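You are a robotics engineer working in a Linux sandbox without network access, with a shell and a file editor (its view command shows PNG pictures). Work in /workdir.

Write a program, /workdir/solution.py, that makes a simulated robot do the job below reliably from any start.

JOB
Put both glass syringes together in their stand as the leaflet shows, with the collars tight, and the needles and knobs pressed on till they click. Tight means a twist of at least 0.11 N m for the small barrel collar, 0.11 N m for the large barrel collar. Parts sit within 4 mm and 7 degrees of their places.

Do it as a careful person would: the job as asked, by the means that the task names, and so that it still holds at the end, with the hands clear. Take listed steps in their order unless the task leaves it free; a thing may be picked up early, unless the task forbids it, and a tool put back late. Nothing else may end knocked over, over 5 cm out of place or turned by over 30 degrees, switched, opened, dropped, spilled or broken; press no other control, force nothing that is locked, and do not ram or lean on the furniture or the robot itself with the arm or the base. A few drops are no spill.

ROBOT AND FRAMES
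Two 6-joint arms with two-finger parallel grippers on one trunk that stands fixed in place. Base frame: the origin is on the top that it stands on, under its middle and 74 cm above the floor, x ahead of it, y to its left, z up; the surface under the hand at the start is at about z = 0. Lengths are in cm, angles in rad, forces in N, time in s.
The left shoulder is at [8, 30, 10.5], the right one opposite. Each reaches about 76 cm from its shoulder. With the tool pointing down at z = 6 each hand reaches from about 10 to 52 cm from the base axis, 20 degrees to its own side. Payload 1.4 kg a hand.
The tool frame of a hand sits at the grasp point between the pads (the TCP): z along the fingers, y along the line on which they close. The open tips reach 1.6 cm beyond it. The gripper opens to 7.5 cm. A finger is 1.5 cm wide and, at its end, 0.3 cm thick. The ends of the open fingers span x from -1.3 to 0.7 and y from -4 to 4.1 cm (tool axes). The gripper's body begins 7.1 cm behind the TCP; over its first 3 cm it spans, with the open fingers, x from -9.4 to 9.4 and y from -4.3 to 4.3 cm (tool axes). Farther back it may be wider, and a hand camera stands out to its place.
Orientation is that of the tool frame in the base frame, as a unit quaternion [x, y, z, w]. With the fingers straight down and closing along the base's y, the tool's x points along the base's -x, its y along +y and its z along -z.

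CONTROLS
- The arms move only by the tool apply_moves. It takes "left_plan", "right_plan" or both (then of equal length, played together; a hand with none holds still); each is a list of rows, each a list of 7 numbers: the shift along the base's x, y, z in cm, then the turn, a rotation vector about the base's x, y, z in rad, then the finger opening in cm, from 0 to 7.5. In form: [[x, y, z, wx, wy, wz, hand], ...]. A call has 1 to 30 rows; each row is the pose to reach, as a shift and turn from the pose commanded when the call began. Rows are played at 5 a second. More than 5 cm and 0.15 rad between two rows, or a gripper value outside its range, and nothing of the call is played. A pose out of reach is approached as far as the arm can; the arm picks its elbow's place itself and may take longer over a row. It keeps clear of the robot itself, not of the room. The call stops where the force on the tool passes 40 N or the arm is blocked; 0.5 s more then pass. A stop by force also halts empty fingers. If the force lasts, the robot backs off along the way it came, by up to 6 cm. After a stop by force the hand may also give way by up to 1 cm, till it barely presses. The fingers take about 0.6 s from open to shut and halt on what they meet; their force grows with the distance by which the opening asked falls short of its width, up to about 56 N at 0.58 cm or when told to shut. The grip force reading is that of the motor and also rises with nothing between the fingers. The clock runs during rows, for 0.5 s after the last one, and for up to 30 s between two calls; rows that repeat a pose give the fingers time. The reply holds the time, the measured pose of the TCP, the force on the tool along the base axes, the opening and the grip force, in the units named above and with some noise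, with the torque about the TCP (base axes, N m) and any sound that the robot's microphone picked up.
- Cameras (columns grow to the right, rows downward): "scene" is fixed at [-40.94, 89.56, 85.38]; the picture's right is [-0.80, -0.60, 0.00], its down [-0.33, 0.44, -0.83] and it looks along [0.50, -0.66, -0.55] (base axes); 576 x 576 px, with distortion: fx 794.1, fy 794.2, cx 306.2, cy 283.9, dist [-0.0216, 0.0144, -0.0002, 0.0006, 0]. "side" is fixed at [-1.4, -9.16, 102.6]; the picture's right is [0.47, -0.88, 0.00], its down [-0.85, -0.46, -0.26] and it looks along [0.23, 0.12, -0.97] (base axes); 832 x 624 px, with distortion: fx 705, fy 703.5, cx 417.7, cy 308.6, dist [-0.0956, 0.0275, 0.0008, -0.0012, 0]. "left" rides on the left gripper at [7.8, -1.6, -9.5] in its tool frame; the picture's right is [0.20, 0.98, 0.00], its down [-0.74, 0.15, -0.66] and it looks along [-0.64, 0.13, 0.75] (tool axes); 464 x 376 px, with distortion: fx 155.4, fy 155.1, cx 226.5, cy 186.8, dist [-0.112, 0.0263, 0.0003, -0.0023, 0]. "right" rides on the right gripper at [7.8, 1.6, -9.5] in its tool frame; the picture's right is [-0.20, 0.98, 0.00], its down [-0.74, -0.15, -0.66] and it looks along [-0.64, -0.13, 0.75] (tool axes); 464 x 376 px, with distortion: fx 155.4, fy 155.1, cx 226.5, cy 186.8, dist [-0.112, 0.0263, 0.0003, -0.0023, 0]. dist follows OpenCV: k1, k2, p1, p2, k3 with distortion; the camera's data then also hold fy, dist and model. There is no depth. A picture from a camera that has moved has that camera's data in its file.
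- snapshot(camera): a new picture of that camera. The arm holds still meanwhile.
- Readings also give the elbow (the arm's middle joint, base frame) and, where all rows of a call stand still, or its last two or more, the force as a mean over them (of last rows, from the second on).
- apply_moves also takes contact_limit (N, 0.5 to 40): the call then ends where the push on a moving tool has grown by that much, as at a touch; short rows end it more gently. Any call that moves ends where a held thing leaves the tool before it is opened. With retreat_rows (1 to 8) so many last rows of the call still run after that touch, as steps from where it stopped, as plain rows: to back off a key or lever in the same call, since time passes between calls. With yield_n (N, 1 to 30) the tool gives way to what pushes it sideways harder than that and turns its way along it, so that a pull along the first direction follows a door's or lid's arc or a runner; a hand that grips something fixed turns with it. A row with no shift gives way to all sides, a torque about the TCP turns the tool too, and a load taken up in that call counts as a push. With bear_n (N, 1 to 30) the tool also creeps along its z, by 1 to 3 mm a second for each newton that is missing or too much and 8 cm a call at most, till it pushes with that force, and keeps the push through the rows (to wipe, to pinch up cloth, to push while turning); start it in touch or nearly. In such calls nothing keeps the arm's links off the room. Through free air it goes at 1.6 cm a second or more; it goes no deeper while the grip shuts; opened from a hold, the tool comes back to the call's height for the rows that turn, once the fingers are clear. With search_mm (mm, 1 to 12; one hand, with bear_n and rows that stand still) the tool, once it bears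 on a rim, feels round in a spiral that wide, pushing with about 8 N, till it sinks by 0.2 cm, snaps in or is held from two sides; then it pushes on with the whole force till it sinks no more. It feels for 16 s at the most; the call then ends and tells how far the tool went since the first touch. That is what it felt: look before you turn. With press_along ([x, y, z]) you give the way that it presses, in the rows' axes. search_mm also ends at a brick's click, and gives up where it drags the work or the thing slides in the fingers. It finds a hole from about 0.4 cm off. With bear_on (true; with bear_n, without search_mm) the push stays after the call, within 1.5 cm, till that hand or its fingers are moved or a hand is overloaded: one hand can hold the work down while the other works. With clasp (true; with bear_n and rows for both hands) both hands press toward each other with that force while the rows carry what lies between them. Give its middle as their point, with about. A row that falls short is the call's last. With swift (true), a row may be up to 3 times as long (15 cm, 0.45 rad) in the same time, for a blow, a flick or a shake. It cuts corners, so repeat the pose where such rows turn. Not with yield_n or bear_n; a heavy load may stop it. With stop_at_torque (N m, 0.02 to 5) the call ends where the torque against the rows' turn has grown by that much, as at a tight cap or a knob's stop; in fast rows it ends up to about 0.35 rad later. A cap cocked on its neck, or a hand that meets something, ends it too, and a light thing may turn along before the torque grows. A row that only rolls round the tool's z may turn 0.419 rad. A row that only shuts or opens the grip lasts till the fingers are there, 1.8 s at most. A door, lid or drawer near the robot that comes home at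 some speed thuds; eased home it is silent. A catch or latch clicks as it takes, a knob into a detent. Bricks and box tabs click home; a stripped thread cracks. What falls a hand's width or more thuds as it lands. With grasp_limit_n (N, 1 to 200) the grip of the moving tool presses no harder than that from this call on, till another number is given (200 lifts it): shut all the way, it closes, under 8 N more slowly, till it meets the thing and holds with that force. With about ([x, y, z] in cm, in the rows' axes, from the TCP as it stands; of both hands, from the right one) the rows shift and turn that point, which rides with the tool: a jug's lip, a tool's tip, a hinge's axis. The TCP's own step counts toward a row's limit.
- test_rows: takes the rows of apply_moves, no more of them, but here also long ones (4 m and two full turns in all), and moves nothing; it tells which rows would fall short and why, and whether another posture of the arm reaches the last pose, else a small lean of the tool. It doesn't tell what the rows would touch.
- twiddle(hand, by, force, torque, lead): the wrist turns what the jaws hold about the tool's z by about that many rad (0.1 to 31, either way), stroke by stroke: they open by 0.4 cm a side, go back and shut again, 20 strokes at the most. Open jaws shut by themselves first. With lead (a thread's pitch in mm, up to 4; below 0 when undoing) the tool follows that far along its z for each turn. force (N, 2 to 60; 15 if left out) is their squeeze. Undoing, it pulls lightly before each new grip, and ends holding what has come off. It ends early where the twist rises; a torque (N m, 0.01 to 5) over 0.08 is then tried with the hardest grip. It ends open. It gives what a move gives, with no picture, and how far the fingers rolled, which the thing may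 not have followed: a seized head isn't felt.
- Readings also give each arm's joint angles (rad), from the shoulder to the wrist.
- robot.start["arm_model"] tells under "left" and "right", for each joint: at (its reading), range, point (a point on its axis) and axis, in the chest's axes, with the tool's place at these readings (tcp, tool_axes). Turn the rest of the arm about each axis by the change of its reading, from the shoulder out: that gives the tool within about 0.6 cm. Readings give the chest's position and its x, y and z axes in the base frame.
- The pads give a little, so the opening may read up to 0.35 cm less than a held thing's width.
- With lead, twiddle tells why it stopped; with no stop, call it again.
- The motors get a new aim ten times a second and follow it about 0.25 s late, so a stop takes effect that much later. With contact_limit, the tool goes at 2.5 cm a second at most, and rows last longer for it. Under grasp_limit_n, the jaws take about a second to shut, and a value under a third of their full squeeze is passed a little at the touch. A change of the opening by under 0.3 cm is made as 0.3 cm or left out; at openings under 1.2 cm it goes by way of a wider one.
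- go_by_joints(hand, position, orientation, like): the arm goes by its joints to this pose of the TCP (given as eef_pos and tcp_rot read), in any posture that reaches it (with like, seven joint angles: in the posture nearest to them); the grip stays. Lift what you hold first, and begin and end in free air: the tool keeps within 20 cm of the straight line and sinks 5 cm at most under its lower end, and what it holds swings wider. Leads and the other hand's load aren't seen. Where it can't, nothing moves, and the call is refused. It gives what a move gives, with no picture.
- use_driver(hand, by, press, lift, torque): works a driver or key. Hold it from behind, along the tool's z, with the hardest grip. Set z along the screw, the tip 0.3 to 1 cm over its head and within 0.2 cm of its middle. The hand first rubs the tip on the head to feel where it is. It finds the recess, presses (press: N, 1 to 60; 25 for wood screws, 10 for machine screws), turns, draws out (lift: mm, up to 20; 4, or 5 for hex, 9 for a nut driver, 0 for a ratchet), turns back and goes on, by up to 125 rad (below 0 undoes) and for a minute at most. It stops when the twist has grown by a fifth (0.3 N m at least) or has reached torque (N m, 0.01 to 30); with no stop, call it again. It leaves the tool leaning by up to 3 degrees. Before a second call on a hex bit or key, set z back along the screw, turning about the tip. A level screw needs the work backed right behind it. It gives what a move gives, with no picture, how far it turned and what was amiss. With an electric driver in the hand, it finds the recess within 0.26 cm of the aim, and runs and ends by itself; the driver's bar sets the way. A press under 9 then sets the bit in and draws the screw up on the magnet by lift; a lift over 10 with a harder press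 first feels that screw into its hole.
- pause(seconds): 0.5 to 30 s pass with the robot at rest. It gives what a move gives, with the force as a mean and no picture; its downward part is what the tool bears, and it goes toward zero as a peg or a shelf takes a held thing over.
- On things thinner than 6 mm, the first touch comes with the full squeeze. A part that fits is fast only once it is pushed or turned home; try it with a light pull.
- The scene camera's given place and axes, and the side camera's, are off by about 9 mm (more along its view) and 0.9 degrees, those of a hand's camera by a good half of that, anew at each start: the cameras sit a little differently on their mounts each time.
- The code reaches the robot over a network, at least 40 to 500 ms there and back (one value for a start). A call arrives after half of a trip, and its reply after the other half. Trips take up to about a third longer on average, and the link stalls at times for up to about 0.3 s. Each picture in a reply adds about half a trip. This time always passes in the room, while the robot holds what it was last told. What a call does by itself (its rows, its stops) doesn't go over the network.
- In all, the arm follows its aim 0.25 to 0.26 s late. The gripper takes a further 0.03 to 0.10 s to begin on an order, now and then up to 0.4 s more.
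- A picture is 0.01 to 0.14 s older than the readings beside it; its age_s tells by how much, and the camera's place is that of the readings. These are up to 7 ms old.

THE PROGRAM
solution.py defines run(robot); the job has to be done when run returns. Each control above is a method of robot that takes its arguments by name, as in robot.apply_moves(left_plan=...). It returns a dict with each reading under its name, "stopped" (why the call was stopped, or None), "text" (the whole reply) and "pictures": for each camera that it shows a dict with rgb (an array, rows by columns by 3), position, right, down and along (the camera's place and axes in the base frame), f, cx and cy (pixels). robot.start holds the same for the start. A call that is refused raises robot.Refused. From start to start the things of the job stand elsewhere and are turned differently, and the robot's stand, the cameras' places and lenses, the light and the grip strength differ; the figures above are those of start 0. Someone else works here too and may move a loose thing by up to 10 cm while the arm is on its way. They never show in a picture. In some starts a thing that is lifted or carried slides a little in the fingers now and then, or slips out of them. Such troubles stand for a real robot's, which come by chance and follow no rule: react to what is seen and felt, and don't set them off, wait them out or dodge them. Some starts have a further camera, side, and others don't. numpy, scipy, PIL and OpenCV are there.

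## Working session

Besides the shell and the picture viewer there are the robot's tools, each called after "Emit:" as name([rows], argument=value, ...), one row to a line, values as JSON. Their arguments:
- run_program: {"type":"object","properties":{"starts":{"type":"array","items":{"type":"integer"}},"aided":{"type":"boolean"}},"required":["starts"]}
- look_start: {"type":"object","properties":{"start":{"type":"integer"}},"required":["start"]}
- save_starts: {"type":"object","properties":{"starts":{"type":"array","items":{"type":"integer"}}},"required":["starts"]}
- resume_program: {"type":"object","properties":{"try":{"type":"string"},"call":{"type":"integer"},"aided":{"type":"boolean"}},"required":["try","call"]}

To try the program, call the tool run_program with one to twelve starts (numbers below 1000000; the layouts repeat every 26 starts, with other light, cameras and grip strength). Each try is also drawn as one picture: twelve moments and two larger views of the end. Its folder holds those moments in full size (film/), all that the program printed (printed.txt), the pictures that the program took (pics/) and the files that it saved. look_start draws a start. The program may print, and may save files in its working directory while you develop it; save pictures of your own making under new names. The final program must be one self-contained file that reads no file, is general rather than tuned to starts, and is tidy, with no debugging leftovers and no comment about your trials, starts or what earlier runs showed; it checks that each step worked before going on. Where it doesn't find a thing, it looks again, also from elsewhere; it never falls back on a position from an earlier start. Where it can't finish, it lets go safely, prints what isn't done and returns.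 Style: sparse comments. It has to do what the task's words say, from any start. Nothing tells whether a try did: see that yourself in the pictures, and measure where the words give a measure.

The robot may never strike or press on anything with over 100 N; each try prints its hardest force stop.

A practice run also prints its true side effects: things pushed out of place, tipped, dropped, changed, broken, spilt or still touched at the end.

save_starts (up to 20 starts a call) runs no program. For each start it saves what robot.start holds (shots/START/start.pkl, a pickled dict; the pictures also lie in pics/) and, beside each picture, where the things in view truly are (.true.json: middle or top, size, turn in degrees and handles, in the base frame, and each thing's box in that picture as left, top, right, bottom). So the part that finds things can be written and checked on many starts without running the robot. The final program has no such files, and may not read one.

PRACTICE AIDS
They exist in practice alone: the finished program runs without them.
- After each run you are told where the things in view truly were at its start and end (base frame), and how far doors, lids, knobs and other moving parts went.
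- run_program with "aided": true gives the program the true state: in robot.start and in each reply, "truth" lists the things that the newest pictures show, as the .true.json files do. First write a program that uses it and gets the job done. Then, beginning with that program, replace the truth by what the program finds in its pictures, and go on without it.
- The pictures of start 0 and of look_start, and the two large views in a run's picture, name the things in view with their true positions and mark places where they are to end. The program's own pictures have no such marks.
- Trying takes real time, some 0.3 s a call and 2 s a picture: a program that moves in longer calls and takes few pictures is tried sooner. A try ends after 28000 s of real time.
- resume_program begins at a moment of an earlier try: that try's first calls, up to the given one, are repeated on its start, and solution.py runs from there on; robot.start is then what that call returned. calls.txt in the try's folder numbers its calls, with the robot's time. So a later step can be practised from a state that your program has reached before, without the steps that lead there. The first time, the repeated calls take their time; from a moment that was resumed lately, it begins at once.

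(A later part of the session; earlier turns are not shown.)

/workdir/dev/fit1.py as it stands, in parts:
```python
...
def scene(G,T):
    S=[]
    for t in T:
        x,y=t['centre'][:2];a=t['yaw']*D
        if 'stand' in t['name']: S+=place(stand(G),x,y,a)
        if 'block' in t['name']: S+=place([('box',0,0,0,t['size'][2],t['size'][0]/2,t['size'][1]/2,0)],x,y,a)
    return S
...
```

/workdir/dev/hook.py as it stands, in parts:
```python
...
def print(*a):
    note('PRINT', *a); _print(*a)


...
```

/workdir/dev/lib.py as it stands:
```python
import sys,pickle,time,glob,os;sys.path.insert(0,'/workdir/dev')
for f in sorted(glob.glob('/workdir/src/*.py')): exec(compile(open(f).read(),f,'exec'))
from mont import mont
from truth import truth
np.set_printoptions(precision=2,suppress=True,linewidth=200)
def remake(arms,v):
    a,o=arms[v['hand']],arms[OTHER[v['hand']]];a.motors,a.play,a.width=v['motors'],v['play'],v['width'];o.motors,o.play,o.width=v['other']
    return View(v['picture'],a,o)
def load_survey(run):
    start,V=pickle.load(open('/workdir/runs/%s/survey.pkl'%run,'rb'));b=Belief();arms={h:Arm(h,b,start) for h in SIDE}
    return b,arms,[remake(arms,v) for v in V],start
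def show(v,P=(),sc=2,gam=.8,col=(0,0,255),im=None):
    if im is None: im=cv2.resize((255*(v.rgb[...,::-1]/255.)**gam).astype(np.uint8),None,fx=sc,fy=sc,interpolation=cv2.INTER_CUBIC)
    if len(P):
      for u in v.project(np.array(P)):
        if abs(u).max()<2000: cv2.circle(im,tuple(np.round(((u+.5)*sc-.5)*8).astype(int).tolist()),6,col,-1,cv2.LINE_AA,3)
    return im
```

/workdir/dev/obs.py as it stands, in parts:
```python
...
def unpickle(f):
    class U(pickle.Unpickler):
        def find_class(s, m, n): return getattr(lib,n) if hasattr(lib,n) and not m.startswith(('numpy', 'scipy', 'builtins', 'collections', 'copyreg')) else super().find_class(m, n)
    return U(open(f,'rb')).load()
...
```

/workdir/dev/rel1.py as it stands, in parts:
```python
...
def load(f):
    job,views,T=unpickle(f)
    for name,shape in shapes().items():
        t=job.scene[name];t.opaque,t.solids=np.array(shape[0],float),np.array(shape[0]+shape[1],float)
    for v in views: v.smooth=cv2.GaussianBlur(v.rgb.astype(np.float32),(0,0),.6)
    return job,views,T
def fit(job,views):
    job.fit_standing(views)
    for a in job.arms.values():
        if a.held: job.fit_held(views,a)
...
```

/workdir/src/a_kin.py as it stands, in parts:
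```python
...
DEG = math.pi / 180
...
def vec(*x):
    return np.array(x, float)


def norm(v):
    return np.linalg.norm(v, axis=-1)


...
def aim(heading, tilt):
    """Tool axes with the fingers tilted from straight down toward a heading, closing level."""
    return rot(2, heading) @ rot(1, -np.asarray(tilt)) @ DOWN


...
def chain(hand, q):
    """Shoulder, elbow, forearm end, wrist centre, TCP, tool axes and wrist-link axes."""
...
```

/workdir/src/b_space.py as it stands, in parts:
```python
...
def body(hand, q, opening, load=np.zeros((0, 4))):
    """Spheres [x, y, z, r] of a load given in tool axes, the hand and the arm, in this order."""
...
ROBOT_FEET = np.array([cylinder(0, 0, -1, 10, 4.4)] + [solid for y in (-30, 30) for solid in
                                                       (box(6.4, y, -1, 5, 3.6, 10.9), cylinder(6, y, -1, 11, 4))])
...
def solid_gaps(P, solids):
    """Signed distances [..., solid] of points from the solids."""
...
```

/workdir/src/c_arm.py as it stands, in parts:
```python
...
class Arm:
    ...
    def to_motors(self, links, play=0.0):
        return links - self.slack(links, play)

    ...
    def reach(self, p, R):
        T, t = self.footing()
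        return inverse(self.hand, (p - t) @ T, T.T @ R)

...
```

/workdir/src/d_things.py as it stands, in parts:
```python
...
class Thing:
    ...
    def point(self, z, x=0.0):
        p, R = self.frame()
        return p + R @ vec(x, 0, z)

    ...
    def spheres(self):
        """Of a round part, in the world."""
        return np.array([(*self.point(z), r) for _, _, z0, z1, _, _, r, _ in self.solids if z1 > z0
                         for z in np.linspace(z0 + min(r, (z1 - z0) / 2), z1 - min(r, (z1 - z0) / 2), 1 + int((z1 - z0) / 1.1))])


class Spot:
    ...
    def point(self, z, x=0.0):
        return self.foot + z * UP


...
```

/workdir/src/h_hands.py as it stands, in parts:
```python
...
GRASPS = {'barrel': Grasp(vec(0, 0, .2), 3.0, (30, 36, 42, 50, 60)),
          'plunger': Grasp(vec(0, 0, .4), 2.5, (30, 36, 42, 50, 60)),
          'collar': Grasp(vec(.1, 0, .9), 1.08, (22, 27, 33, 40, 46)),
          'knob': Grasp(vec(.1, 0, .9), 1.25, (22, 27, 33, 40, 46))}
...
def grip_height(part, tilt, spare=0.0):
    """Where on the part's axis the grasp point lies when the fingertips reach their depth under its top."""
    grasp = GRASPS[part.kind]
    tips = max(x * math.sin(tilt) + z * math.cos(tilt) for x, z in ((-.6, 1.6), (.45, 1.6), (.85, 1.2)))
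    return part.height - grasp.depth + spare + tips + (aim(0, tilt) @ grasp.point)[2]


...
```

Emit:
run_program(starts=[30,44,52,71,77,81,85,86,89,90,91,92], aided=true)

```text
start 30: the program ran to its end; ended at 1103 s after 841 calls; force stops 0; side effects: none; picture: runs/031_start30/film.png
truly, at the start (base frame, cm): syringe stand middle [28.5, -1.9, 5.9], turned 164.0 degrees; small syringe barrel middle [40.6, 21.0, 4.1], turned -82.0 degrees; small syringe plunger middle [37.0, -16.5, 5.2], turned -84.0 degrees; large syringe barrel middle [42.0, 11.0, 4.7], turned -82.0 degrees; large syringe plunger middle [38.1, -26.4, 5.8], turned -84.0 degrees; capped syringe needle middle [23.0, 24.3, 3.8], turned -80.0 degrees; small barrel collar middle [26.0, -14.6, 0.7], turned -74.0 degrees; thumb knob middle [22.1, -46.8, 0.8], turned -51.0 degrees; capped syringe needle middle [24.0, 18.4, 3.8], turned -80.0 degrees; large barrel collar middle [26.5, -27.2, 0.7], turned -63.0 degrees; thumb knob middle [30.0, -20.8, 0.8], turned 32.0 degrees; plunger block middle [37.6, -21.4, 0.8], turned -84.0 degrees; barrel block middle [41.3, 16.0, 1.7], turned -82.0 degrees; needle block middle [23.5, 21.3, 2.2], turned -80.0 degrees; leaflet middle [61.9, -3.4, 13.3], turned -90.0 degrees
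truly, at the end (base frame, cm): syringe stand middle [28.5, -1.9, 5.9], turned 164.0 degrees; small syringe barrel middle [33.3, -3.3, 12.3], turned -130.0 degrees; small syringe plunger middle [33.3, -3.3, 14.5], turned -70.0 degrees; large syringe barrel middle [23.7, -0.5, 12.9], turned -116.0 degrees; large syringe plunger middle [23.7, -0.5, 15.1], turned -35.0 degrees; capped syringe needle middle [33.3, -3.3, 6.1], turned -120.0 degrees; small barrel collar middle [33.3, -3.3, 15.9], turned -75.0 degrees; thumb knob middle [33.3, -3.3, 19.0], turned 35.0 degrees; capped syringe needle middle [23.7, -0.5, 6.1], turned -133.0 degrees; large barrel collar middle [23.7, -0.5, 17.1], turned 1.0 degrees; thumb knob middle [23.7, -0.5, 20.2], turned 69.0 degrees; needle block middle [23.5, 21.3, 2.2], turned -80.0 degrees; plunger block middle [37.5, -21.4, 0.8], turned -84.0 degrees; barrel block middle [41.3, 16.1, 1.7], turned -83.0 degrees
[]
done 17 ['check (large)'] calls 841 real 1449

start 44: the program ran to its end; ended at 1275 s after 897 calls; force stops 0; side effects: none; picture: runs/031_start44/film.png
truly, at the start (base frame, cm): syringe stand middle [35.3, 6.3, 5.9], turned -96.0 degrees; small syringe barrel middle [36.2, 32.3, 4.1], turned -63.0 degrees; small syringe plunger middle [43.4, -13.3, 5.2], turned -90.0 degrees; large syringe barrel middle [40.7, 23.3, 4.7], turned -63.0 degrees; large syringe plunger middle [43.3, -23.3, 5.8], turned -90.0 degrees; capped syringe needle middle [27.7, 28.3, 3.8], turned -90.0 degrees; small barrel collar middle [15.0, 0.7, 0.7], turned -62.0 degrees; thumb knob middle [44.7, -3.6, 0.8], turned 102.0 degrees; capped syringe needle middle [27.7, 22.3, 3.8], turned -90.0 degrees; large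 barrel collar middle [24.4, -3.0, 0.7], turned -66.0 degrees; thumb knob middle [20.0, -8.9, 0.8], turned 109.0 degrees; barrel block middle [38.5, 27.8, 1.7], turned -63.0 degrees; needle block middle [27.7, 25.3, 2.2], turned -90.0 degrees; plunger block middle [43.3, -18.3, 0.8], turned -90.0 degrees; leaflet middle [58.8, 10.2, 13.3], turned -92.0 degrees
truly, at the end (base frame, cm): syringe stand middle [35.3, 6.3, 5.9], turned -96.0 degrees; small syringe barrel middle [35.8, 11.2, 12.3], turned -106.0 degrees; small syringe plunger middle [35.8, 11.2, 14.5], turned -96.0 degrees; large syringe barrel middle [34.8, 1.3, 12.9], turned -103.0 degrees; large syringe plunger middle [34.9, 1.3, 15.1], turned -57.0 degrees; capped syringe needle middle [34.8, 1.3, 6.1], turned -137.0 degrees; small barrel collar middle [35.8, 11.2, 15.9], turned -21.0 degrees; thumb knob middle [34.9, 1.3, 20.2], turned 41.0 degrees; capped syringe needle middle [35.8, 11.2, 6.1], turned -119.0 degrees; large barrel collar middle [34.8, 1.3, 17.1], turned -45.0 degrees; thumb knob middle [35.8, 11.2, 19.0], turned 140.0 degrees; needle block middle [27.6, 25.3, 2.2], turned -90.0 degrees; barrel block middle [38.4, 27.8, 1.7], turned -64.0 degrees; plunger block middle [43.2, -18.3, 0.8], turned -91.0 degrees
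fit knob (small): the small knob is not where it was
[]
done 17 ['check (large)'] calls 897 real 1621

start 52: the program ran to its end; ended at 1186 s after 853 calls; force stops 0; side effects: none; picture: runs/031_start52/film.png
truly, at the start (base frame, cm): syringe stand middle [11.4, 13.0, 5.9], turned 177.0 degrees; small syringe barrel middle [34.7, 39.1, 4.1], turned -74.0 degrees; small syringe plunger middle [34.0, -9.6, 5.2], turned -103.0 degrees; large syringe barrel middle [37.5, 29.5, 4.7], turned -74.0 degrees; large syringe plunger middle [31.8, -19.3, 5.8], turned -103.0 degrees; capped syringe needle middle [24.4, 30.2, 3.8], turned -113.0 degrees; small barrel collar middle [20.7, -11.4, 0.7], turned -62.0 degrees; thumb knob middle [41.0, -13.3, 0.8], turned 22.0 degrees; capped syringe needle middle [22.0, 24.7, 3.8], turned -113.0 degrees; large barrel collar middle [13.5, -8.1, 0.7], turned -57.0 degrees; thumb knob middle [30.1, -27.3, 0.8], turned -23.0 degrees; barrel block middle [36.1, 34.3, 1.7], turned -74.0 degrees; needle block middle [23.2, 27.5, 2.2], turned -113.0 degrees; plunger block middle [32.9, -14.5, 0.8], turned -103.0 degrees; leaflet middle [56.1, -2.0, 13.3], turned -90.0 degrees
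truly, at the end (base frame, cm): syringe stand middle [11.4, 13.0, 5.9], turned 177.0 degrees; small syringe barrel middle [16.4, 12.8, 12.3], turned -155.0 degrees; small syringe plunger middle [16.4, 12.8, 14.5], turned -65.0 degrees; large syringe barrel middle [6.4, 13.3, 12.9], turned -169.0 degrees; large syringe plunger middle [6.4, 13.3, 15.1], turned -39.0 degrees; capped syringe needle middle [6.4, 13.3, 6.1], turned 130.0 degrees; small barrel collar middle [16.4, 12.8, 15.9], turned -58.0 degrees; thumb knob middle [6.4, 13.3, 20.2], turned 89.0 degrees; capped syringe needle middle [16.4, 12.8, 6.1], turned 174.0 degrees; large barrel collar middle [6.4, 13.3, 17.1], turned -68.0 degrees; thumb knob middle [16.4, 12.8, 19.0], turned 44.0 degrees; barrel block middle [36.1, 34.3, 1.7], turned -74.0 degrees; needle block middle [23.2, 27.5, 2.2], turned -113.0 degrees; plunger block middle [32.9, -14.5, 0.8], turned -103.0 degrees
[]
done 17 ['check (large)'] calls 853 real 1535

start 71: the program ran to its end; ended at 578 s after 500 calls; force stops 0; side effects: none; picture: runs/031_start71/film.png
truly, at the start (base frame, cm): syringe stand middle [23.0, -6.7, 5.9], turned -66.0 degrees; small syringe barrel middle [37.9, 8.9, 4.1], turned -89.0 degrees; small syringe plunger middle [31.1, -30.5, 5.2], turned -78.0 degrees; large syringe barrel middle [38.0, -1.1, 4.7], turned -89.0 degrees; large syringe plunger middle [33.1, -40.3, 5.8], turned -78.0 degrees; capped syringe needle middle [27.0, 20.0, 3.8], turned -86.0 degrees; small barrel collar middle [31.6, -21.9, 0.7], turned -88.0 degrees; thumb knob middle [5.6, -42.8, 0.8], turned -155.0 degrees; capped syringe needle middle [27.5, 14.0, 3.8], turned -86.0 degrees; large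 barrel collar middle [16.2, -25.7, 0.7], turned -107.0 degrees; thumb knob middle [24.8, -36.7, 0.8], turned 120.0 degrees; plunger block middle [32.1, -35.4, 0.8], turned -78.0 degrees; needle block middle [27.3, 17.0, 2.2], turned -86.0 degrees; barrel block middle [37.9, 3.9, 1.7], turned -89.0 degrees; leaflet middle [56.2, 0.8, 13.3], turned -84.0 degrees
truly, at the end (base frame, cm): syringe stand middle [23.0, -6.7, 5.9], turned -66.0 degrees; small syringe barrel middle [20.9, -2.2, 12.3], turned -81.0 degrees; small syringe plunger middle [20.9, -2.2, 14.5], turned -18.0 degrees; large syringe barrel middle [24.9, -11.3, 12.9], turned -110.0 degrees; large syringe plunger middle [24.9, -11.3, 15.1], turned -10.0 degrees; capped syringe needle middle [20.9, -2.2, 6.1], turned -131.0 degrees; small barrel collar middle [20.9, -2.2, 16.2], turned -58.0 degrees; thumb knob middle [5.6, -42.8, 0.8], turned -155.0 degrees; capped syringe needle middle [24.9, -11.3, 6.1], turned -75.0 degrees; large barrel collar middle [16.2, -25.7, 0.7], turned -107.0 degrees; thumb knob middle [24.8, -36.7, 0.8], turned 120.0 degrees; plunger block middle [32.1, -35.4, 0.8], turned -79.0 degrees; needle block middle [27.3, 17.0, 2.2], turned -86.0 degrees
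place collar (large): out of reach
place collar (large): out of reach
place collar (large): the left hand fell short
place collar (large): out of reach
place collar (large): the left hand fell short
place collar (large): out of reach
['place collar (large)', 'tighten collar (small)', 'tighten collar (large)', 'fit knob (small)', 'fit knob (large)', 'check (small)', 'check (large)']
done 10 ['place collar (small)'] calls 500 real 541

start 77: the program ran to its end; ended at 1079 s after 860 calls; force stops 0; side effects: none; picture: runs/031_start77/film.png
truly, at the start (base frame, cm): syringe stand middle [33.3, 4.8, 5.9], turned -176.0 degrees; small syringe barrel middle [44.8, 35.5, 4.1], turned -84.0 degrees; small syringe plunger middle [34.6, -17.3, 5.2], turned -95.0 degrees; large syringe barrel middle [45.7, 25.5, 4.7], turned -84.0 degrees; large syringe plunger middle [33.7, -27.2, 5.8], turned -95.0 degrees; capped syringe needle middle [25.1, 26.7, 3.8], turned -94.0 degrees; small barrel collar middle [16.9, -0.5, 0.7], turned -123.0 degrees; thumb knob middle [38.6, -6.9, 0.8], turned 135.0 degrees; capped syringe needle middle [24.7, 20.7, 3.8], turned -94.0 degrees; large barrel collar middle [15.7, -10.7, 0.7], turned -66.0 degrees; thumb knob middle [44.4, -9.0, 0.8], turned -22.0 degrees; barrel block middle [45.3, 30.5, 1.7], turned -84.0 degrees; plunger block middle [34.1, -22.2, 0.8], turned -95.0 degrees; needle block middle [24.9, 23.7, 2.2], turned -94.0 degrees; leaflet middle [60.8, 4.5, 13.3], turned -89.0 degrees
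truly, at the end (base frame, cm): syringe stand middle [33.4, 4.8, 5.9], turned -176.0 degrees; small syringe barrel middle [38.3, 5.2, 12.3], turned -131.0 degrees; small syringe plunger middle [38.3, 5.2, 14.5], turned -74.0 degrees; large syringe barrel middle [28.4, 4.5, 12.9], turned -122.0 degrees; large syringe plunger middle [28.4, 4.5, 15.1], turned -43.0 degrees; capped syringe needle middle [28.4, 4.5, 6.1], turned -140.0 degrees; small barrel collar middle [38.3, 5.2, 15.9], turned -86.0 degrees; thumb knob middle [28.4, 4.5, 20.2], turned 158.0 degrees; capped syringe needle middle [38.3, 5.2, 6.2], turned -125.0 degrees; large barrel collar middle [28.4, 4.5, 17.1], turned -36.0 degrees; thumb knob middle [38.3, 5.2, 19.0], turned -29.0 degrees; plunger block middle [34.1, -22.2, 0.8], turned -95.0 degrees; needle block middle [24.9, 23.7, 2.2], turned -94.0 degrees; barrel block middle [45.2, 30.5, 1.7], turned -84.0 degrees
tighten collar (small): the left hand does not get to its place
tighten collar (small): the left hand fell short
[]
done 17 ['check (large)'] calls 860 real 1444

start 81: the program ran to its end; ended at 1258 s after 856 calls; force stops 0; side effects: none; picture: runs/031_start81/film.png
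truly, at the start (base frame, cm): syringe stand middle [33.3, -18.4, 5.9], turned 13.0 degrees; small syringe barrel middle [40.3, 7.1, 4.1], turned -114.0 degrees; small syringe plunger middle [43.3, -45.2, 5.2], turned -108.0 degrees; large syringe barrel middle [36.3, -2.0, 4.7], turned -114.0 degrees; large syringe plunger middle [40.3, -54.7, 5.8], turned -108.0 degrees; capped syringe needle middle [19.8, 1.7, 3.8], turned -82.0 degrees; small barrel collar middle [22.6, -32.8, 0.7], turned -82.0 degrees; thumb knob middle [39.0, -34.7, 0.8], turned -85.0 degrees; capped syringe needle middle [20.6, -4.2, 3.8], turned -82.0 degrees; large barrel collar middle [33.1, -38.3, 0.7], turned -75.0 degrees; thumb knob middle [15.9, -44.4, 0.8], turned 95.0 degrees; plunger block middle [41.8, -50.0, 0.8], turned -108.0 degrees; leaflet middle [62.1, -14.0, 13.3], turned -86.0 degrees; barrel block middle [38.3, 2.6, 1.7], turned -114.0 degrees; needle block middle [20.2, -1.2, 2.2], turned -82.0 degrees
truly, at the end (base frame, cm): syringe stand middle [33.3, -18.4, 5.9], turned 13.0 degrees; small syringe barrel middle [28.4, -19.5, 12.3], turned -140.0 degrees; small syringe plunger middle [28.5, -19.5, 14.5], turned -63.0 degrees; large syringe barrel middle [38.2, -17.4, 12.9], turned -139.0 degrees; large syringe plunger middle [38.2, -17.4, 15.1], turned -51.0 degrees; capped syringe needle middle [28.4, -19.5, 6.1], turned -135.0 degrees; small barrel collar middle [28.4, -19.5, 15.9], turned -26.0 degrees; thumb knob middle [28.5, -19.5, 19.0], turned -56.0 degrees; capped syringe needle middle [38.2, -17.4, 6.1], turned -112.0 degrees; large barrel collar middle [38.2, -17.4, 17.1], turned -32.0 degrees; thumb knob middle [38.2, -17.4, 20.2], turned -160.0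 degrees; plunger block middle [41.6, -49.8, 0.8], turned -108.0 degrees; leaflet middle [56.7, 72.6, 13.3], turned -90.0 degrees
[]
done 17 ['check (large)'] calls 856 real 1626

start 85: the program ran to its end; ended at 1330 s after 813 calls; force stops 0; side effects: none; picture: runs/031_start85/film.png
truly, at the start (base frame, cm): syringe stand middle [20.7, 0.5, 5.9], turned 33.0 degrees; small syringe barrel middle [40.4, 28.5, 4.1], turned -72.0 degrees; small syringe plunger middle [37.6, -21.8, 5.2], turned -116.0 degrees; large syringe barrel middle [43.6, 19.0, 4.7], turned -72.0 degrees; large syringe plunger middle [33.2, -30.8, 5.8], turned -116.0 degrees; capped syringe needle middle [28.3, 25.6, 3.8], turned -67.0 degrees; small barrel collar middle [32.7, -13.5, 0.7], turned -124.0 degrees; thumb knob middle [20.0, -38.7, 0.8], turned 7.0 degrees; capped syringe needle middle [30.6, 20.1, 3.8], turned -67.0 degrees; large barrel collar middle [16.3, -14.1, 0.7], turned -88.0 degrees; thumb knob middle [42.5, -43.3, 0.8], turned 61.0 degrees; barrel block middle [42.0, 23.7, 1.7], turned -72.0 degrees; plunger block middle [35.4, -26.3, 0.8], turned -116.0 degrees; needle block middle [29.5, 22.8, 2.2], turned -67.0 degrees; leaflet middle [58.2, 1.4, 13.3], turned -90.0 degrees
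truly, at the end (base frame, cm): syringe stand middle [20.7, 0.5, 5.9], turned 33.0 degrees; small syringe barrel middle [16.5, -2.1, 12.3], turned -140.0 degrees; small syringe plunger middle [16.5, -2.1, 14.5], turned -65.0 degrees; large syringe barrel middle [25.0, 3.2, 12.9], turned -113.0 degrees; large syringe plunger middle [25.0, 3.2, 15.1], turned -53.0 degrees; capped syringe needle middle [16.5, -2.1, 6.1], turned -135.0 degrees; small barrel collar middle [16.5, -2.1, 15.9], turned -87.0 degrees; thumb knob middle [25.0, 3.2, 20.2], turned 127.0 degrees; capped syringe needle middle [25.0, 3.2, 6.2], turned -106.0 degrees; large barrel collar middle [25.0, 3.2, 17.1], turned -99.0 degrees; thumb knob middle [16.5, -2.1, 19.0], turned 151.0 degrees; needle block middle [29.5, 22.9, 2.2], turned -67.0 degrees; plunger block middle [35.3, -26.3, 0.8], turned -117.0 degrees; barrel block middle [41.9, 23.7, 1.7], turned -71.0 degrees
tighten collar (large): no clear way for the left hand
[]
done 17 ['check (large)'] calls 813 real 1673

start 86: the program ran to its end; ended at 1220 s after 843 calls; force stops 0; side effects: none; picture: runs/031_start86/film.png
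truly, at the start (base frame, cm): syringe stand middle [32.9, 4.6, 5.9], turned 176.0 degrees; small syringe barrel middle [42.2, 26.0, 4.1], turned -115.0 degrees; small syringe plunger middle [33.0, -10.4, 5.2], turned -102.0 degrees; large syringe barrel middle [37.9, 17.0, 4.7], turned -115.0 degrees; large syringe plunger middle [30.9, -20.2, 5.8], turned -102.0 degrees; capped syringe needle middle [21.7, 21.1, 3.8], turned -87.0 degrees; small barrel collar middle [16.9, -7.4, 0.7], turned -125.0 degrees; thumb knob middle [38.6, -42.8, 0.8], turned 71.0 degrees; capped syringe needle middle [22.1, 15.1, 3.8], turned -87.0 degrees; large barrel collar middle [15.4, -19.0, 0.7], turned -78.0 degrees; thumb knob middle [31.0, -31.2, 0.8], turned 84.0 degrees; barrel block middle [40.1, 21.5, 1.7], turned -115.0 degrees; plunger block middle [32.0, -15.3, 0.8], turned -102.0 degrees; needle block middle [21.9, 18.1, 2.2], turned -87.0 degrees; leaflet middle [58.3, -5.8, 13.3], turned -90.0 degrees
truly, at the end (base frame, cm): syringe stand middle [32.9, 4.6, 5.9], turned 176.0 degrees; small syringe barrel middle [37.9, 4.2, 12.3], turned -144.0 degrees; small syringe plunger middle [37.9, 4.2, 14.5], turned -96.0 degrees; large syringe barrel middle [28.0, 4.9, 12.9], turned -140.0 degrees; large syringe plunger middle [28.0, 4.9, 15.1], turned -68.0 degrees; capped syringe needle middle [28.0, 4.9, 6.1], turned -100.0 degrees; small barrel collar middle [37.9, 4.2, 15.9], turned -87.0 degrees; thumb knob middle [28.0, 4.9, 20.2], turned 154.0 degrees; capped syringe needle middle [37.9, 4.2, 6.1], turned -95.0 degrees; large barrel collar middle [28.0, 4.9, 17.1], turned -5.0 degrees; thumb knob middle [37.9, 4.2, 19.0], turned 137.0 degrees; needle block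 middle [21.9, 18.1, 2.2], turned -87.0 degrees; barrel block middle [40.0, 21.5, 1.7], turned -115.0 degrees; plunger block middle [31.9, -15.3, 0.8], turned -102.0 degrees
[]
done 17 ['check (large)'] calls 843 real 1610

start 89: the program ran to its end; ended at 1308 s after 908 calls; force stops 0; side effects: none; picture: runs/031_start89/film.png
truly, at the start (base frame, cm): syringe stand middle [28.4, 12.6, 5.9], turned 167.0 degrees; small syringe barrel middle [36.3, 39.9, 4.1], turned -80.0 degrees; small syringe plunger middle [40.2, -16.7, 5.2], turned -108.0 degrees; large syringe barrel middle [38.1, 30.0, 4.7], turned -80.0 degrees; large syringe plunger middle [37.2, -26.3, 5.8], turned -108.0 degrees; capped syringe needle middle [24.7, 33.8, 3.8], turned -92.0 degrees; small barrel collar middle [18.5, -6.5, 0.7], turned -59.0 degrees; thumb knob middle [30.1, -5.1, 0.8], turned -52.0 degrees; capped syringe needle middle [24.5, 27.8, 3.8], turned -92.0 degrees; large barrel collar middle [35.8, -9.4, 0.7], turned -109.0 degrees; thumb knob middle [49.5, -14.2, 0.8], turned -37.0 degrees; barrel block middle [37.2, 35.0, 1.7], turned -80.0 degrees; plunger block middle [38.7, -21.5, 0.8], turned -108.0 degrees; needle block middle [24.6, 30.8, 2.2], turned -92.0 degrees; leaflet middle [54.9, 16.0, 13.3], turned -93.0 degrees
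truly, at the end (base frame, cm): syringe stand middle [24.0, 18.2, 5.9], turned 175.0 degrees; small syringe barrel middle [29.0, 17.8, 12.3], turned -130.0 degrees; small syringe plunger middle [29.0, 17.8, 14.5], turned -86.0 degrees; large syringe barrel middle [19.0, 18.6, 12.9], turned -124.0 degrees; large syringe plunger middle [19.0, 18.5, 15.1], turned -42.0 degrees; capped syringe needle middle [19.0, 18.6, 6.2], turned -165.0 degrees; small barrel collar middle [29.0, 17.8, 15.9], turned -17.0 degrees; thumb knob middle [29.0, 17.8, 19.0], turned -37.0 degrees; capped syringe needle middle [29.0, 17.8, 6.1], turned -144.0 degrees; large barrel collar middle [19.0, 18.6, 17.1], turned -102.0 degrees; thumb knob middle [19.0, 18.6, 20.2], turned 38.0 degrees; needle block middle [24.5, 30.8, 2.2], turned -92.0 degrees; barrel block middle [37.1, 34.9, 1.7], turned -79.0 degrees; plunger block middle [38.6, -21.4, 0.8], turned -108.0 degrees; leaflet middle [54.9, 16.0, 13.3], turned -93.0 degrees
tighten collar (small): the left hand does not get to its place
tighten collar (small): the left hand fell short
tighten collar (small): the left hand does not get to its place
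[]
done 17 ['check (large)'] calls 908 real 1706

start 90: the program ran to its end; ended at 1067 s after 822 calls; force stops 0; side effects: none; picture: runs/031_start90/film.png
truly, at the start (base frame, cm): syringe stand middle [35.3, 3.2, 5.9], turned 178.0 degrees; small syringe barrel middle [41.0, 23.9, 4.1], turned -115.0 degrees; small syringe plunger middle [36.9, -20.3, 5.2], turned -82.0 degrees; large syringe barrel middle [36.7, 14.8, 4.7], turned -115.0 degrees; large syringe plunger middle [38.3, -30.2, 5.8], turned -82.0 degrees; capped syringe needle middle [14.8, 11.8, 3.8], turned -55.0 degrees; small barrel collar middle [27.7, -16.1, 0.7], turned -116.0 degrees; thumb knob middle [50.0, -41.5, 0.8], turned -68.0 degrees; capped syringe needle middle [18.2, 6.9, 3.8], turned -55.0 degrees; large barrel collar middle [24.8, -27.8, 0.7], turned -115.0 degrees; thumb knob middle [38.3, -41.4, 0.8], turned -46.0 degrees; plunger block middle [37.6, -25.2, 0.8], turned -82.0 degrees; barrel block middle [38.9, 19.4, 1.7], turned -115.0 degrees; needle block middle [16.5, 9.3, 2.2], turned -55.0 degrees; leaflet middle [60.4, -0.3, 13.3], turned -88.0 degrees
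truly, at the end (base frame, cm): syringe stand middle [35.9, 3.3, 5.9], turned 172.0 degrees; small syringe barrel middle [40.8, 2.7, 12.3], turned -147.0 degrees; small syringe plunger middle [40.8, 2.7, 14.5], turned -51.0 degrees; large syringe barrel middle [31.0, 4.0, 12.9], turned -145.0 degrees; large syringe plunger middle [31.0, 4.0, 15.1], turned -24.0 degrees; capped syringe needle middle [40.8, 2.7, 6.1], turned -89.0 degrees; small barrel collar middle [40.8, 2.7, 15.9], turned 91.0 degrees; thumb knob middle [31.0, 4.0, 20.2], turned -1.0 degrees; capped syringe needle middle [31.0, 4.0, 6.1], turned -47.0 degrees; large barrel collar middle [31.0, 4.0, 17.1], turned -53.0 degrees; thumb knob middle [40.8, 2.7, 19.0], turned 21.0 degrees; plunger block middle [37.6, -25.2, 0.8], turned -82.0 degrees; barrel block middle [38.8, 19.4, 1.7], turned -115.0 degrees; needle block middle [16.4, 9.4, 2.2], turned -55.0 degrees
[]
done 17 ['check (large)'] calls 822 real 1378

start 91: the program ran to its end; ended at 1204 s after 848 calls; force stops 0; side effects: none; picture: runs/031_start91/film.png
truly, at the start (base frame, cm): syringe stand middle [28.9, -0.7, 5.9], turned 8.0 degrees; small syringe barrel middle [43.5, 25.8, 4.1], turned -101.0 degrees; small syringe plunger middle [46.5, -12.1, 5.2], turned -92.0 degrees; large syringe barrel middle [41.6, 16.0, 4.7], turned -101.0 degrees; large syringe plunger middle [46.2, -22.1, 5.8], turned -92.0 degrees; capped syringe needle middle [20.4, 17.6, 3.8], turned -99.0 degrees; small barrel collar middle [33.3, -11.5, 0.7], turned -95.0 degrees; thumb knob middle [15.4, -44.6, 0.8], turned -115.0 degrees; capped syringe needle middle [19.4, 11.7, 3.8], turned -99.0 degrees; large barrel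 collar middle [36.8, -18.5, 0.7], turned -77.0 degrees; thumb knob middle [42.4, -36.8, 0.8], turned 112.0 degrees; barrel block middle [42.6, 20.9, 1.7], turned -101.0 degrees; plunger block middle [46.3, -17.1, 0.8], turned -92.0 degrees; needle block middle [19.9, 14.7, 2.2], turned -99.0 degrees; leaflet middle [63.0, -8.9, 13.3], turned -90.0 degrees
truly, at the end (base frame, cm): syringe stand middle [28.9, -0.7, 5.9], turned 8.0 degrees; small syringe barrel middle [24.0, -1.3, 12.3], turned -154.0 degrees; small syringe plunger middle [24.0, -1.3, 14.5], turned -49.0 degrees; large syringe barrel middle [33.8, -0.1, 12.9], turned -124.0 degrees; large syringe plunger middle [33.8, -0.1, 15.1], turned -61.0 degrees; capped syringe needle middle [33.8, -0.1, 6.2], turned -130.0 degrees; small barrel collar middle [24.0, -1.3, 15.9], turned -73.0 degrees; thumb knob middle [33.8, -0.1, 20.2], turned 65.0 degrees; capped syringe needle middle [24.0, -1.3, 6.1], turned -116.0 degrees; large barrel collar middle [33.8, -0.1, 17.1], turned -62.0 degrees; thumb knob middle [24.0, -1.3, 19.0], turned 180.0 degrees; barrel block middle [42.5, 20.9, 1.7], turned -101.0 degrees; needle block middle [19.9, 14.7, 2.2], turned -99.0 degrees; plunger block middle [46.3, -17.2, 0.8], turned -93.0 degrees
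[]
done 17 ['check (large)'] calls 848 real 1518

start 92: the program ran to its end; ended at 1304 s after 877 calls; force stops 0; side effects: none; picture: runs/031_start92/film.png
truly, at the start (base frame, cm): syringe stand middle [36.9, 0.7, 5.9], turned 161.0 degrees; small syringe barrel middle [37.3, 29.8, 4.1], turned -93.0 degrees; small syringe plunger middle [41.0, -22.3, 5.2], turned -75.0 degrees; large syringe barrel middle [36.9, 19.8, 4.7], turned -93.0 degrees; large syringe plunger middle [43.6, -31.9, 5.8], turned -75.0 degrees; capped syringe needle middle [28.6, 19.7, 3.8], turned -92.0 degrees; small barrel collar middle [25.8, -15.3, 0.7], turned -104.0 degrees; thumb knob middle [21.4, -28.9, 0.8], turned 154.0 degrees; capped syringe needle middle [28.4, 13.7, 3.8], turned -92.0 degrees; large barrel collar middle [39.8, -13.8, 0.7], turned -126.0 degrees; thumb knob middle [19.3, -16.9, 0.8], turned -47.0 degrees; barrel block middle [37.1, 24.8, 1.7], turned -93.0 degrees; plunger block middle [42.3, -27.1, 0.8], turned -75.0 degrees; needle block middle [28.5, 16.7, 2.2], turned -92.0 degrees; leaflet middle [61.7, -7.8, 13.3], turned -89.0 degrees
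truly, at the end (base frame, cm): syringe stand middle [36.9, 0.7, 5.9], turned 161.0 degrees; small syringe barrel middle [41.5, -0.8, 12.3], turned -136.0 degrees; small syringe plunger middle [41.5, -0.8, 14.5], turned -56.0 degrees; large syringe barrel middle [32.2, 2.3, 12.9], turned -123.0 degrees; large syringe plunger middle [32.2, 2.3, 15.1], turned -24.0 degrees; capped syringe needle middle [32.2, 2.3, 6.1], turned -115.0 degrees; small barrel collar middle [41.5, -0.8, 15.9], turned -110.0 degrees; thumb knob middle [32.2, 2.3, 20.2], turned -176.0 degrees; capped syringe needle middle [41.5, -0.8, 6.1], turned -120.0 degrees; large barrel collar middle [32.2, 2.3, 17.1], turned -120.0 degrees; thumb knob middle [41.5, -0.8, 19.0], turned -17.0 degrees; barrel block middle [37.0, 24.8, 1.7], turned -93.0 degrees; plunger block middle [42.2, -27.1, 0.8], turned -75.0 degrees; needle block middle [28.5, 16.7, 2.2], turned -92.0 degrees
tighten collar (small): the left hand does not get to its place
[]
done 17 ['check (large)'] calls 877 real 1619
```

```bash
cd /workdir/runs; grep -v "  see " 031_start71/log.txt | tail -32 | cut -c1-230; for s in 77 89 92 85; do echo "== $s"; grep -v "  see " 031_start$s/log.txt | grep -B4 "PRINT t" | cut -c1-170; done
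```

```text
[384 456s]    lower -0.05/0.04(0;0.06) 0.15/0.04(3;0.07) 0.34/0.05(1;0.01) 0.52/0.07(0;0.08)
[397 466s]    lower 0.98/0.03(1;0.04) 1.55/-0.04(2;0.02) 2.05/-0.04(2;0.04) 2.53/-0.02(2;0.06) 2.90/0.11(2;0.14) 3.56/-0.05(1;0.07) 4.03/-0.02(0;0.04) 4.55/-0.04(0;0.06) 5.10/-0.08(-1;0.02) 5.59/-0.07(-1;0.04) 6.08/-0.06(2;0.04) 6
[400 468s]    lower 7.27/0.08(2;0.07) 7.28/0.32(3;0.06) 7.29/0.57(5;0.07)
[405 472s] === DONE fit plunger (large)
[405 472s] plan small collar right 2.80 [[22.00 30.00] [22.00 60.00]]
[414 482s]    glide miss [-0.02 -0.01  0.04] [-0.    0.12 -0.04] lag -0.06
[416 485s]    width 2.67
[420 496s]    held [5.62 2.27 -10.96 -5.06 -12.20 0.72]
[423 500s]    held [11.77 7.84 5.94 -12.36 -15.22 6.25]
[426 503s]    glide miss [ 0.01  0.01 -0.05] [-0.03  0.08 -0.01] lag 0.01
[433 509s]    lower -0.19/0.09(0;0.03) 0.08/0.02(1;0.04) 0.33/-0.03(1;0.03) 0.57/-0.07(0;0.04) 0.52/0.11(1;0.02) 0.53/0.28(0;0.02) 0.80/0.19(-1;0.03)
[435 510s]    glide miss [ 0.02 -0.01  0.07] [ 0.11 -0.14 -0.13] lag -0.24
[439 513s]    lower -0.02/0.04(1;0.02) 0.19/0.03(1;0.08) 0.29/0.13(-1;0.03) 0.52/0.06(-3;0.04)
[439 513s]    lower
[442 516s]    lower 0.52/0.25(1;0.02) 0.55/0.47(5;0.01) 0.54/0.73(2;0.01)
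[447 520s] === DONE place collar (small)
[447 520s] plan large collar left 1.40 [[40.00 -105.00] [40.00 -67.50]]
[458 535s]    !! text [left hand out of reach, approached as far as the arm can: row 1 (row 1: the arm would meet the other arm; short by 0.5 cm and 0.0 rad)]
[458 535s] PRINT place collar (large): out of reach
[460 537s] plan large collar left 1.43 [[40.00 -105.00] [40.00 -67.50]]
[469 544s]    !! text [left hand out of reach, approached as far as the arm can: row 1 (row 1: the arm would meet the other arm; short by 0.5 cm and 0.0 rad)]
[469 544s] PRINT place collar (large): out of reach
[471 547s] PRINT place collar (large): the left hand fell short
[473 549s] plan large collar left 1.47 [[40.00 -105.00] [40.00 -67.50]]
[482 556s]    !! text [left hand out of reach, approached as far as the arm can: row 1 (row 1: the arm would meet the other arm; short by 0.4 cm and 0.0 rad)]
[482 556s] PRINT place collar (large): out of reach
[484 558s] PRINT place collar (large): the left hand fell short
[486 560s] plan large collar left 1.49 [[40.00 -105.00] [40.00 -60.00]]
[495 567s]    !! text [left hand out of reach, approached as far as the arm can: row 1 (row 1: the arm would meet the other arm; short by 0.8 cm and 0.0 rad)]
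[495 567s] PRINT place collar (large): out of reach
[500 578s] PRINT [place collar (large) tighten collar (small) tighten collar (large) fit knob (small) fit knob (large) check (small) check (large)]
[500 578s] PRINT done 10 [place collar (small)] calls 500 real 541
== 77
[547 586s]    glide miss [-0.04  0.03 -0.02] [ 0.08  0.07 -0.06] lag 0.02
[549 589s]    width 2.69
[550 595s]    stroke 74.43 0.04 -0.04 [-1.1  0.5 -0.7] [-1.1  0.4 -0.4] [-130.00 -160.00 16.10]
[558 605s]    glide miss [ 0.88 -0.41  0.01] [-0.51 -1.55  0.84] lag 0.32
[559 606s] PRINT tighten collar (small): the left hand does not get to its place
[561 608s] PRINT tighten collar (small): the left hand fell short
== 89
[597 796s]    glide miss [0.01 0.01 0.02] [-0.08 -0.02 -0.04] lag -0.02
[599 800s]    width 2.69
[600 808s]    stroke 597.32 -0.02 0.02 [ 0.4 -0.1  1.4] [-0.1 -1.5  0.9] [-128.00 111.00 15.90]
[608 818s]    glide miss [-0.38  0.22 -0.01] [ 0.73  0.51 -0.36] lag 0.03
[609 818s] PRINT tighten collar (small): the left hand does not get to its place
[611 822s] PRINT tighten collar (small): the left hand fell short
--
[642 864s]    glide miss [0.04 0.   0.01] [0.04 0.1  0.13] lag -0.01
[644 866s]    width 2.68
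[645 875s]    stroke 717.06 0.10 -0.02 [-1.5 -0.9  0.2] [-0.4  0.   0.8] [-129.00 0.00 15.90]
[653 884s]    glide miss [-0.78  0.64 -0.29] [ 1.23  1.57 -0.12] lag 0.50
[654 885s] PRINT tighten collar (small): the left hand does not get to its place
== 92
[570 767s]    glide miss [ 0.09 -0.07 -0.11] [0.02 0.11 0.08] lag -0.22
[572 770s]    width 2.66
[573 777s]    stroke 298.15 0.07 -0.01 [-4.4  2.8  0.4] [-1.  -1.   0.8] [-131.00 -43.00 16.00]
[581 790s]    glide miss [ 1.17 -0.68  0.25] [-2.4  -2.36  1.06] lag -1.65
[582 791s] PRINT tighten collar (small): the left hand does not get to its place
== 85
[599 940s]      creep 722.85 0.25 0.30 -0.24 [-140.00 -87.00 15.90]
[600 942s]      creep 724.32 0.22 0.27 -0.22 [-140.00 -87.00 15.90]
[605 949s] === DONE tighten collar (small)
[605 949s] plan screwing right 13.54 92.00 90.00 [ 35. 345. 270.]
[606 950s] PRINT tighten collar (large): no clear way for the left hand
```

```bash
cd /workdir/runs && for s in 30 44 52 71 77 81 85 86 89 90 91 92; do echo "== $s"; grep "SLIP\|astray\|looking for\|stopped at\|no side\|no view\|press ended\|!! text\|skipped" 031_start$s/log.txt | cut -c1-150 | head -8; done; cat > ../dev/moved.py <<'E'
# when did things truly move?
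from rel1 import *
for run in sys.argv[1:]:
    last={}
    for f in sorted(glob.glob('/workdir/runs/%s/o*.pkl'%run)):
        T=unpickle(f)[2]
        for t in T:
            if 'block' in t['name'] or 'stand' in t['name']:
                now=vec(*t['centre'][:2],t['yaw']/5);b=last.get(t['name'])
                if b is not None and norm(now-b[0])>.45: print(run,t['name'],b[1],'->',f[-8:-4],(now-b[0])*[1,1,5])
                last[t['name']]=now,f[-8:-4]
E
cd ../dev; python3 moved.py $(cd ../runs; ls -d 031_*)
```

```text
== 30
[512 585s]    stopped at the gate [0 0]
== 44
[779 1119s] astray: small knob 0
[779 1119s] astray: small knob 1
[779 1119s] looking for [small knob]
== 52
[395 478s] no side view: no free place to look from
[764 1090s] no side view: no free place to look from
[810 1140s] no side view: no free place to look from
== 71
[458 535s]    !! text [left hand out of reach, approached as far as the arm can: row 1 (row 1: the arm would meet the other arm; short by 0.5 cm and 0
[469 544s]    !! text [left hand out of reach, approached as far as the arm can: row 1 (row 1: the arm would meet the other arm; short by 0.5 cm and 0
[482 556s]    !! text [left hand out of reach, approached as far as the arm can: row 1 (row 1: the arm would meet the other arm; short by 0.4 cm and 0
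[495 567s]    !! text [left hand out of reach, approached as far as the arm can: row 1 (row 1: the arm would meet the other arm; short by 0.8 cm and 0
== 77
== 81
== 85
== 86
== 89
[45 86s] looking for [stand]
[873 1264s] no side view: no free place to look from
== 90
[343 407s]    SLIP? small plunger rel [ 0.48 -0.24 -3.8 ] [ 0.5  -0.22 -4.74] tilt 0 centre [36.90 -20.20 5.70] width 0.45
[623 767s] astray: stand 0
== 91
== 92
031_start90 syringe stand 0542 -> 0623 [ 0.6  0.1 -6. ]
```

```bash
cd /workdir/runs && for s in 30 44 52 77 81 85 86 89 90 91 92; do grep "plan screwing" 031_start$s/log.txt | cut -d']' -f2- | tr '\n' '|'; echo " $s"; done; grep -v "  see " 031_start90/log.txt | sed -n '/plan screwing/,/DONE tighten/p' | grep -v width | head -36 | cut -c1-130; cd ../dev; cat > t9.py <<'E'
from rel1 import *
f=sorted(glob.glob('/workdir/runs/031_start71/o045*.pkl'))[-1];job,views,T=load(f);fit(job,views);L,Rr=job.arms['left'],job.arms['right'];c=job.scene['large collar']
R=aim(-105*DEG,40*DEG);links=L.reach(c.point(grip_height(c,40*DEG))-R@GRASPS['collar'].point,R)
for S,O in ((L.spheres(links),Rr.spheres()),(body('left',L.to_motors(links),7.5),body('right',Rr.motors,7.5))):
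    d=norm(S[:,None,:3]-O[:,:3])-S[:,None,3]-O[:,3];i,j=np.unravel_index(d.argmin(),d.shape);print(d.min(),i,j,S[i],O[j],links,Rr.motors)
    G=solid_gaps(S[:,:3],ROBOT_FEET)-S[:,3:];a,b=np.unravel_index(G.argmin(),G.shape);print(G.min(),a,b,S[a])
    print('shoulder',(norm(S[:,:3]-chain('right',Rr.motors)[0])-S[:,3]).min())
E
python3 t9.py
```

```text
 plan screwing left 11.54 92.00 -67.50 [35.  82.5  7.5]| plan screwing left 13.04 84.00 -75.00 [ 35. 105.  30.]| 30
 plan screwing right 9.36 92.00 30.00 [ 43. 315. 270.]| plan screwing right 13.55 92.00 75.00 [ 35.  352.5 277.5]| 44
 plan screwing right 12.01 92.00 120.00 [ 43. 330. 270.]| plan screwing right 12.42 92.00 112.50 [ 35. 300. 240.]| 52
 plan screwing right 10.87 92.00 75.00 [ 35.  352.5 277.5]| plan screwing right 10.67 92.00 60.00 [ 51.  337.5 262.5]| plan screwing right 13.20 92.00 75.00 [ 51. 345. 270.]| 77
 plan screwing left 11.38 92.00 -97.50 [ 35. 420. 345.]| plan screwing left 13.72 92.00 -60.00 [ 27. 420. 345.]| 81
 plan screwing left 10.31 92.00 -105.00 [ 35.  112.5  37.5]| plan screwing right 13.54 92.00 90.00 [ 35. 345. 270.]| plan screwing right 13.54 92.00 90.00 [ 35. 345. 270.]| 85
 plan screwing left 11.21 92.00 -60.00 [43.  97.5 22.5]| plan screwing right 13.59 92.00 82.50 [ 35.  352.5 277.5]| 86
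 plan screwing right 11.49 92.00 82.50 [ 35. 360. 285.]| plan screwing right 10.45 92.00 67.50 [ 35.  337.5 277.5]| plan screwing right 10.11 92.00 112.50 [ 35.  315.  277.5]| plan screwing right 12.59 92.00 75.00 [ 43.  352.5 285. ]| 89
 plan screwing right 10.94 92.00 60.00 [ 51.  337.5 262.5]| plan screwing right 13.60 92.00 75.00 [ 35.  352.5 277.5]| 90
 plan screwing right 11.30 92.00 97.50 [ 43.  307.5 247.5]| plan screwing right 13.61 92.00 67.50 [ 35. 345. 270.]| 91
 plan screwing right 10.65 92.00 75.00 [ 35. 360. 285.]| plan screwing left 10.40 92.00 -67.50 [43.  82.5  7.5]| plan screwing right 13.48 92.00 67.50 [ 43. 345. 270.]| 92
[526 598s] plan screwing right 10.94 92.00 60.00 [ 51.  337.5 262.5]
[535 608s]    glide miss [-0.05  0.02 -0.08] [-0.08 -0.17 -0.26] lag 0.05
[547 621s]    glide miss [ 0.01  0.01 -0.03] [ 0.21  0.08 -0.17] lag 0.29
[549 622s]    glide miss [ 0.01 -0.04  0.  ] [ 0.08 -0.03  0.16] lag 0.00
[552 633s]    stroke 74.27 0.03 0.02 [-1.4  0.6 -0.4] [-0.4  0.2 -0.2] [-144.00 -160.00 16.10]
[556 639s]    glide miss [-0.01  0.02 -0.06] [ 0.14  0.14 -0.12] lag -0.05
[559 649s]    stroke 149.32 0.04 -0.04 [-1.9 -0.1  0.6] [-0.7 -0.7  0.7] [-144.00 125.00 16.10]
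[562 654s]    glide miss [ 0.06 -0.04  0.1 ] [ 0.09  0.19 -0.14] lag -0.10
[565 666s]    stroke 224.24 0.04 -0.02 [-2.  -0.3 -0.3] [-1.5 -0.6 -0.1] [-144.00 50.00 16.10]
[568 671s]    glide miss [ 0.05 -0.04  0.08] [-0.05 -0.23 -0.08] lag -0.08
[571 681s]    stroke 298.64 0.09 -0.03 [-3.  -0.6  0.5] [-0.8 -1.2 -0.1] [-144.00 -24.00 16.00]
[574 686s]    glide miss [ 0.04  0.03 -0.04] [-0.12  0.21  0.01] lag 0.04
[577 696s]    stroke 373.30 0.02 0.02 [ 1.2 -0.5  0.4] [-0.3 -0.9 -0.2] [-144.00 -99.00 16.00]
[584 704s]    glide miss [ 0.04 -0.02  0.  ] [ 0.01 -0.02  0.24] lag -0.17
[587 714s]    stroke 448.00 0.03 0.02 [ 0.4 -0.4 -0.4] [0.2 0.  0.3] [-145.00 -174.00 16.00]
[592 721s]    glide miss [-0.05  0.01  0.1 ] [-0.07 -0.27 -0.12] lag -0.11
[595 731s]    stroke 523.12 0.02 -0.04 [-1.4 -0.6 -0.5] [-0.5  0.5  0.3] [-145.00 111.00 15.90]
[603 742s]    glide miss [-0.1   0.02  0.28] [-0.08  0.3  -0.2 ] lag 0.09
[606 747s]    !! stopped in row 7 (left hand): the torque grew by the amount asked; the commanded pose is now the measured one Non
[606 747s]    stroke 536.17 -0.03 0.06 [-0.9  0.4 -0.4] [0.1 0.2 0.1] [-146.00 100.00 15.90]
[607 748s]      creep 536.80 -0.01 0.03 0.02 [-146.00 100.00 15.90]
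[608 750s]      creep 537.89 0.06 0.11 -0.03 [-146.00 99.00 15.90]
[609 751s]      creep 539.00 0.07 0.12 -0.06 [-146.00 98.00 15.90]
[610 752s]      creep 540.44 0.13 0.18 -0.11 [-146.00 96.00 15.90]
[611 753s]      creep 541.64 0.15 0.24 -0.10 [-146.00 95.00 15.90]
[612 754s]      creep 543.15 0.20 0.26 -0.16 [-146.00 93.00 15.90]
[613 755s]      creep 544.69 0.17 0.23 -0.14 [-146.00 92.00 15.90]
[614 756s]      creep 545.61 0.21 0.27 -0.18 [-146.00 91.00 16.00]
[615 758s]      creep 547.11 0.26 0.31 -0.24 [-147.00 90.00 16.00]
[620 764s] === DONE tighten collar (small)
[620 764s] plan screwing right 13.60 92.00 75.00 [ 35.  352.5 277.5]
[623 767s] astray: stand 0
[629 772s]    glide miss [-0.05 -0.02  0.1 ] [-0.04  0.24  0.07] lag 0.00
[640 784s]    glide miss [ 0.03  0.02 -0.  ] [-0.08 -0.    0.16] lag 0.07
[642 786s]    glide miss [ 0.01 -0.02  0.06] [-0.16  0.05  0.32] lag 0.00
[645 794s]    stroke 73.96 0.05 -0.05 [-0.7 -0.4  0.4] [ 0.9 -0.2 -0.2] [-144.00 -125.00 17.30]
1.8085983975608744 64 113 [ 12.11 -27.07  11.05   1.15] [  6.65 -30.33  12.68   3.6 ] [-1.3   0.8   1.24  0.47 -0.34 -0.42] [-0.6  -0.56  1.86  1.05 -0.02 -0.  ]
-2.1213823318481446 113 4 [ 6.28 26.24 12.48  3.6 ]
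shoulder 4.895413354424116
1.842309900773507 64 113 [ 11.59 -26.34  11.5    1.15] [  6.5  -30.34  12.74   3.6 ] [-1.3   0.8   1.24  0.47 -0.34 -0.42] [-0.6  -0.56  1.86  1.05 -0.02 -0.  ]
-2.2369428634643556 113 4 [ 7.04 26.27 12.36  3.6 ]
shoulder 5.122687104861711
```

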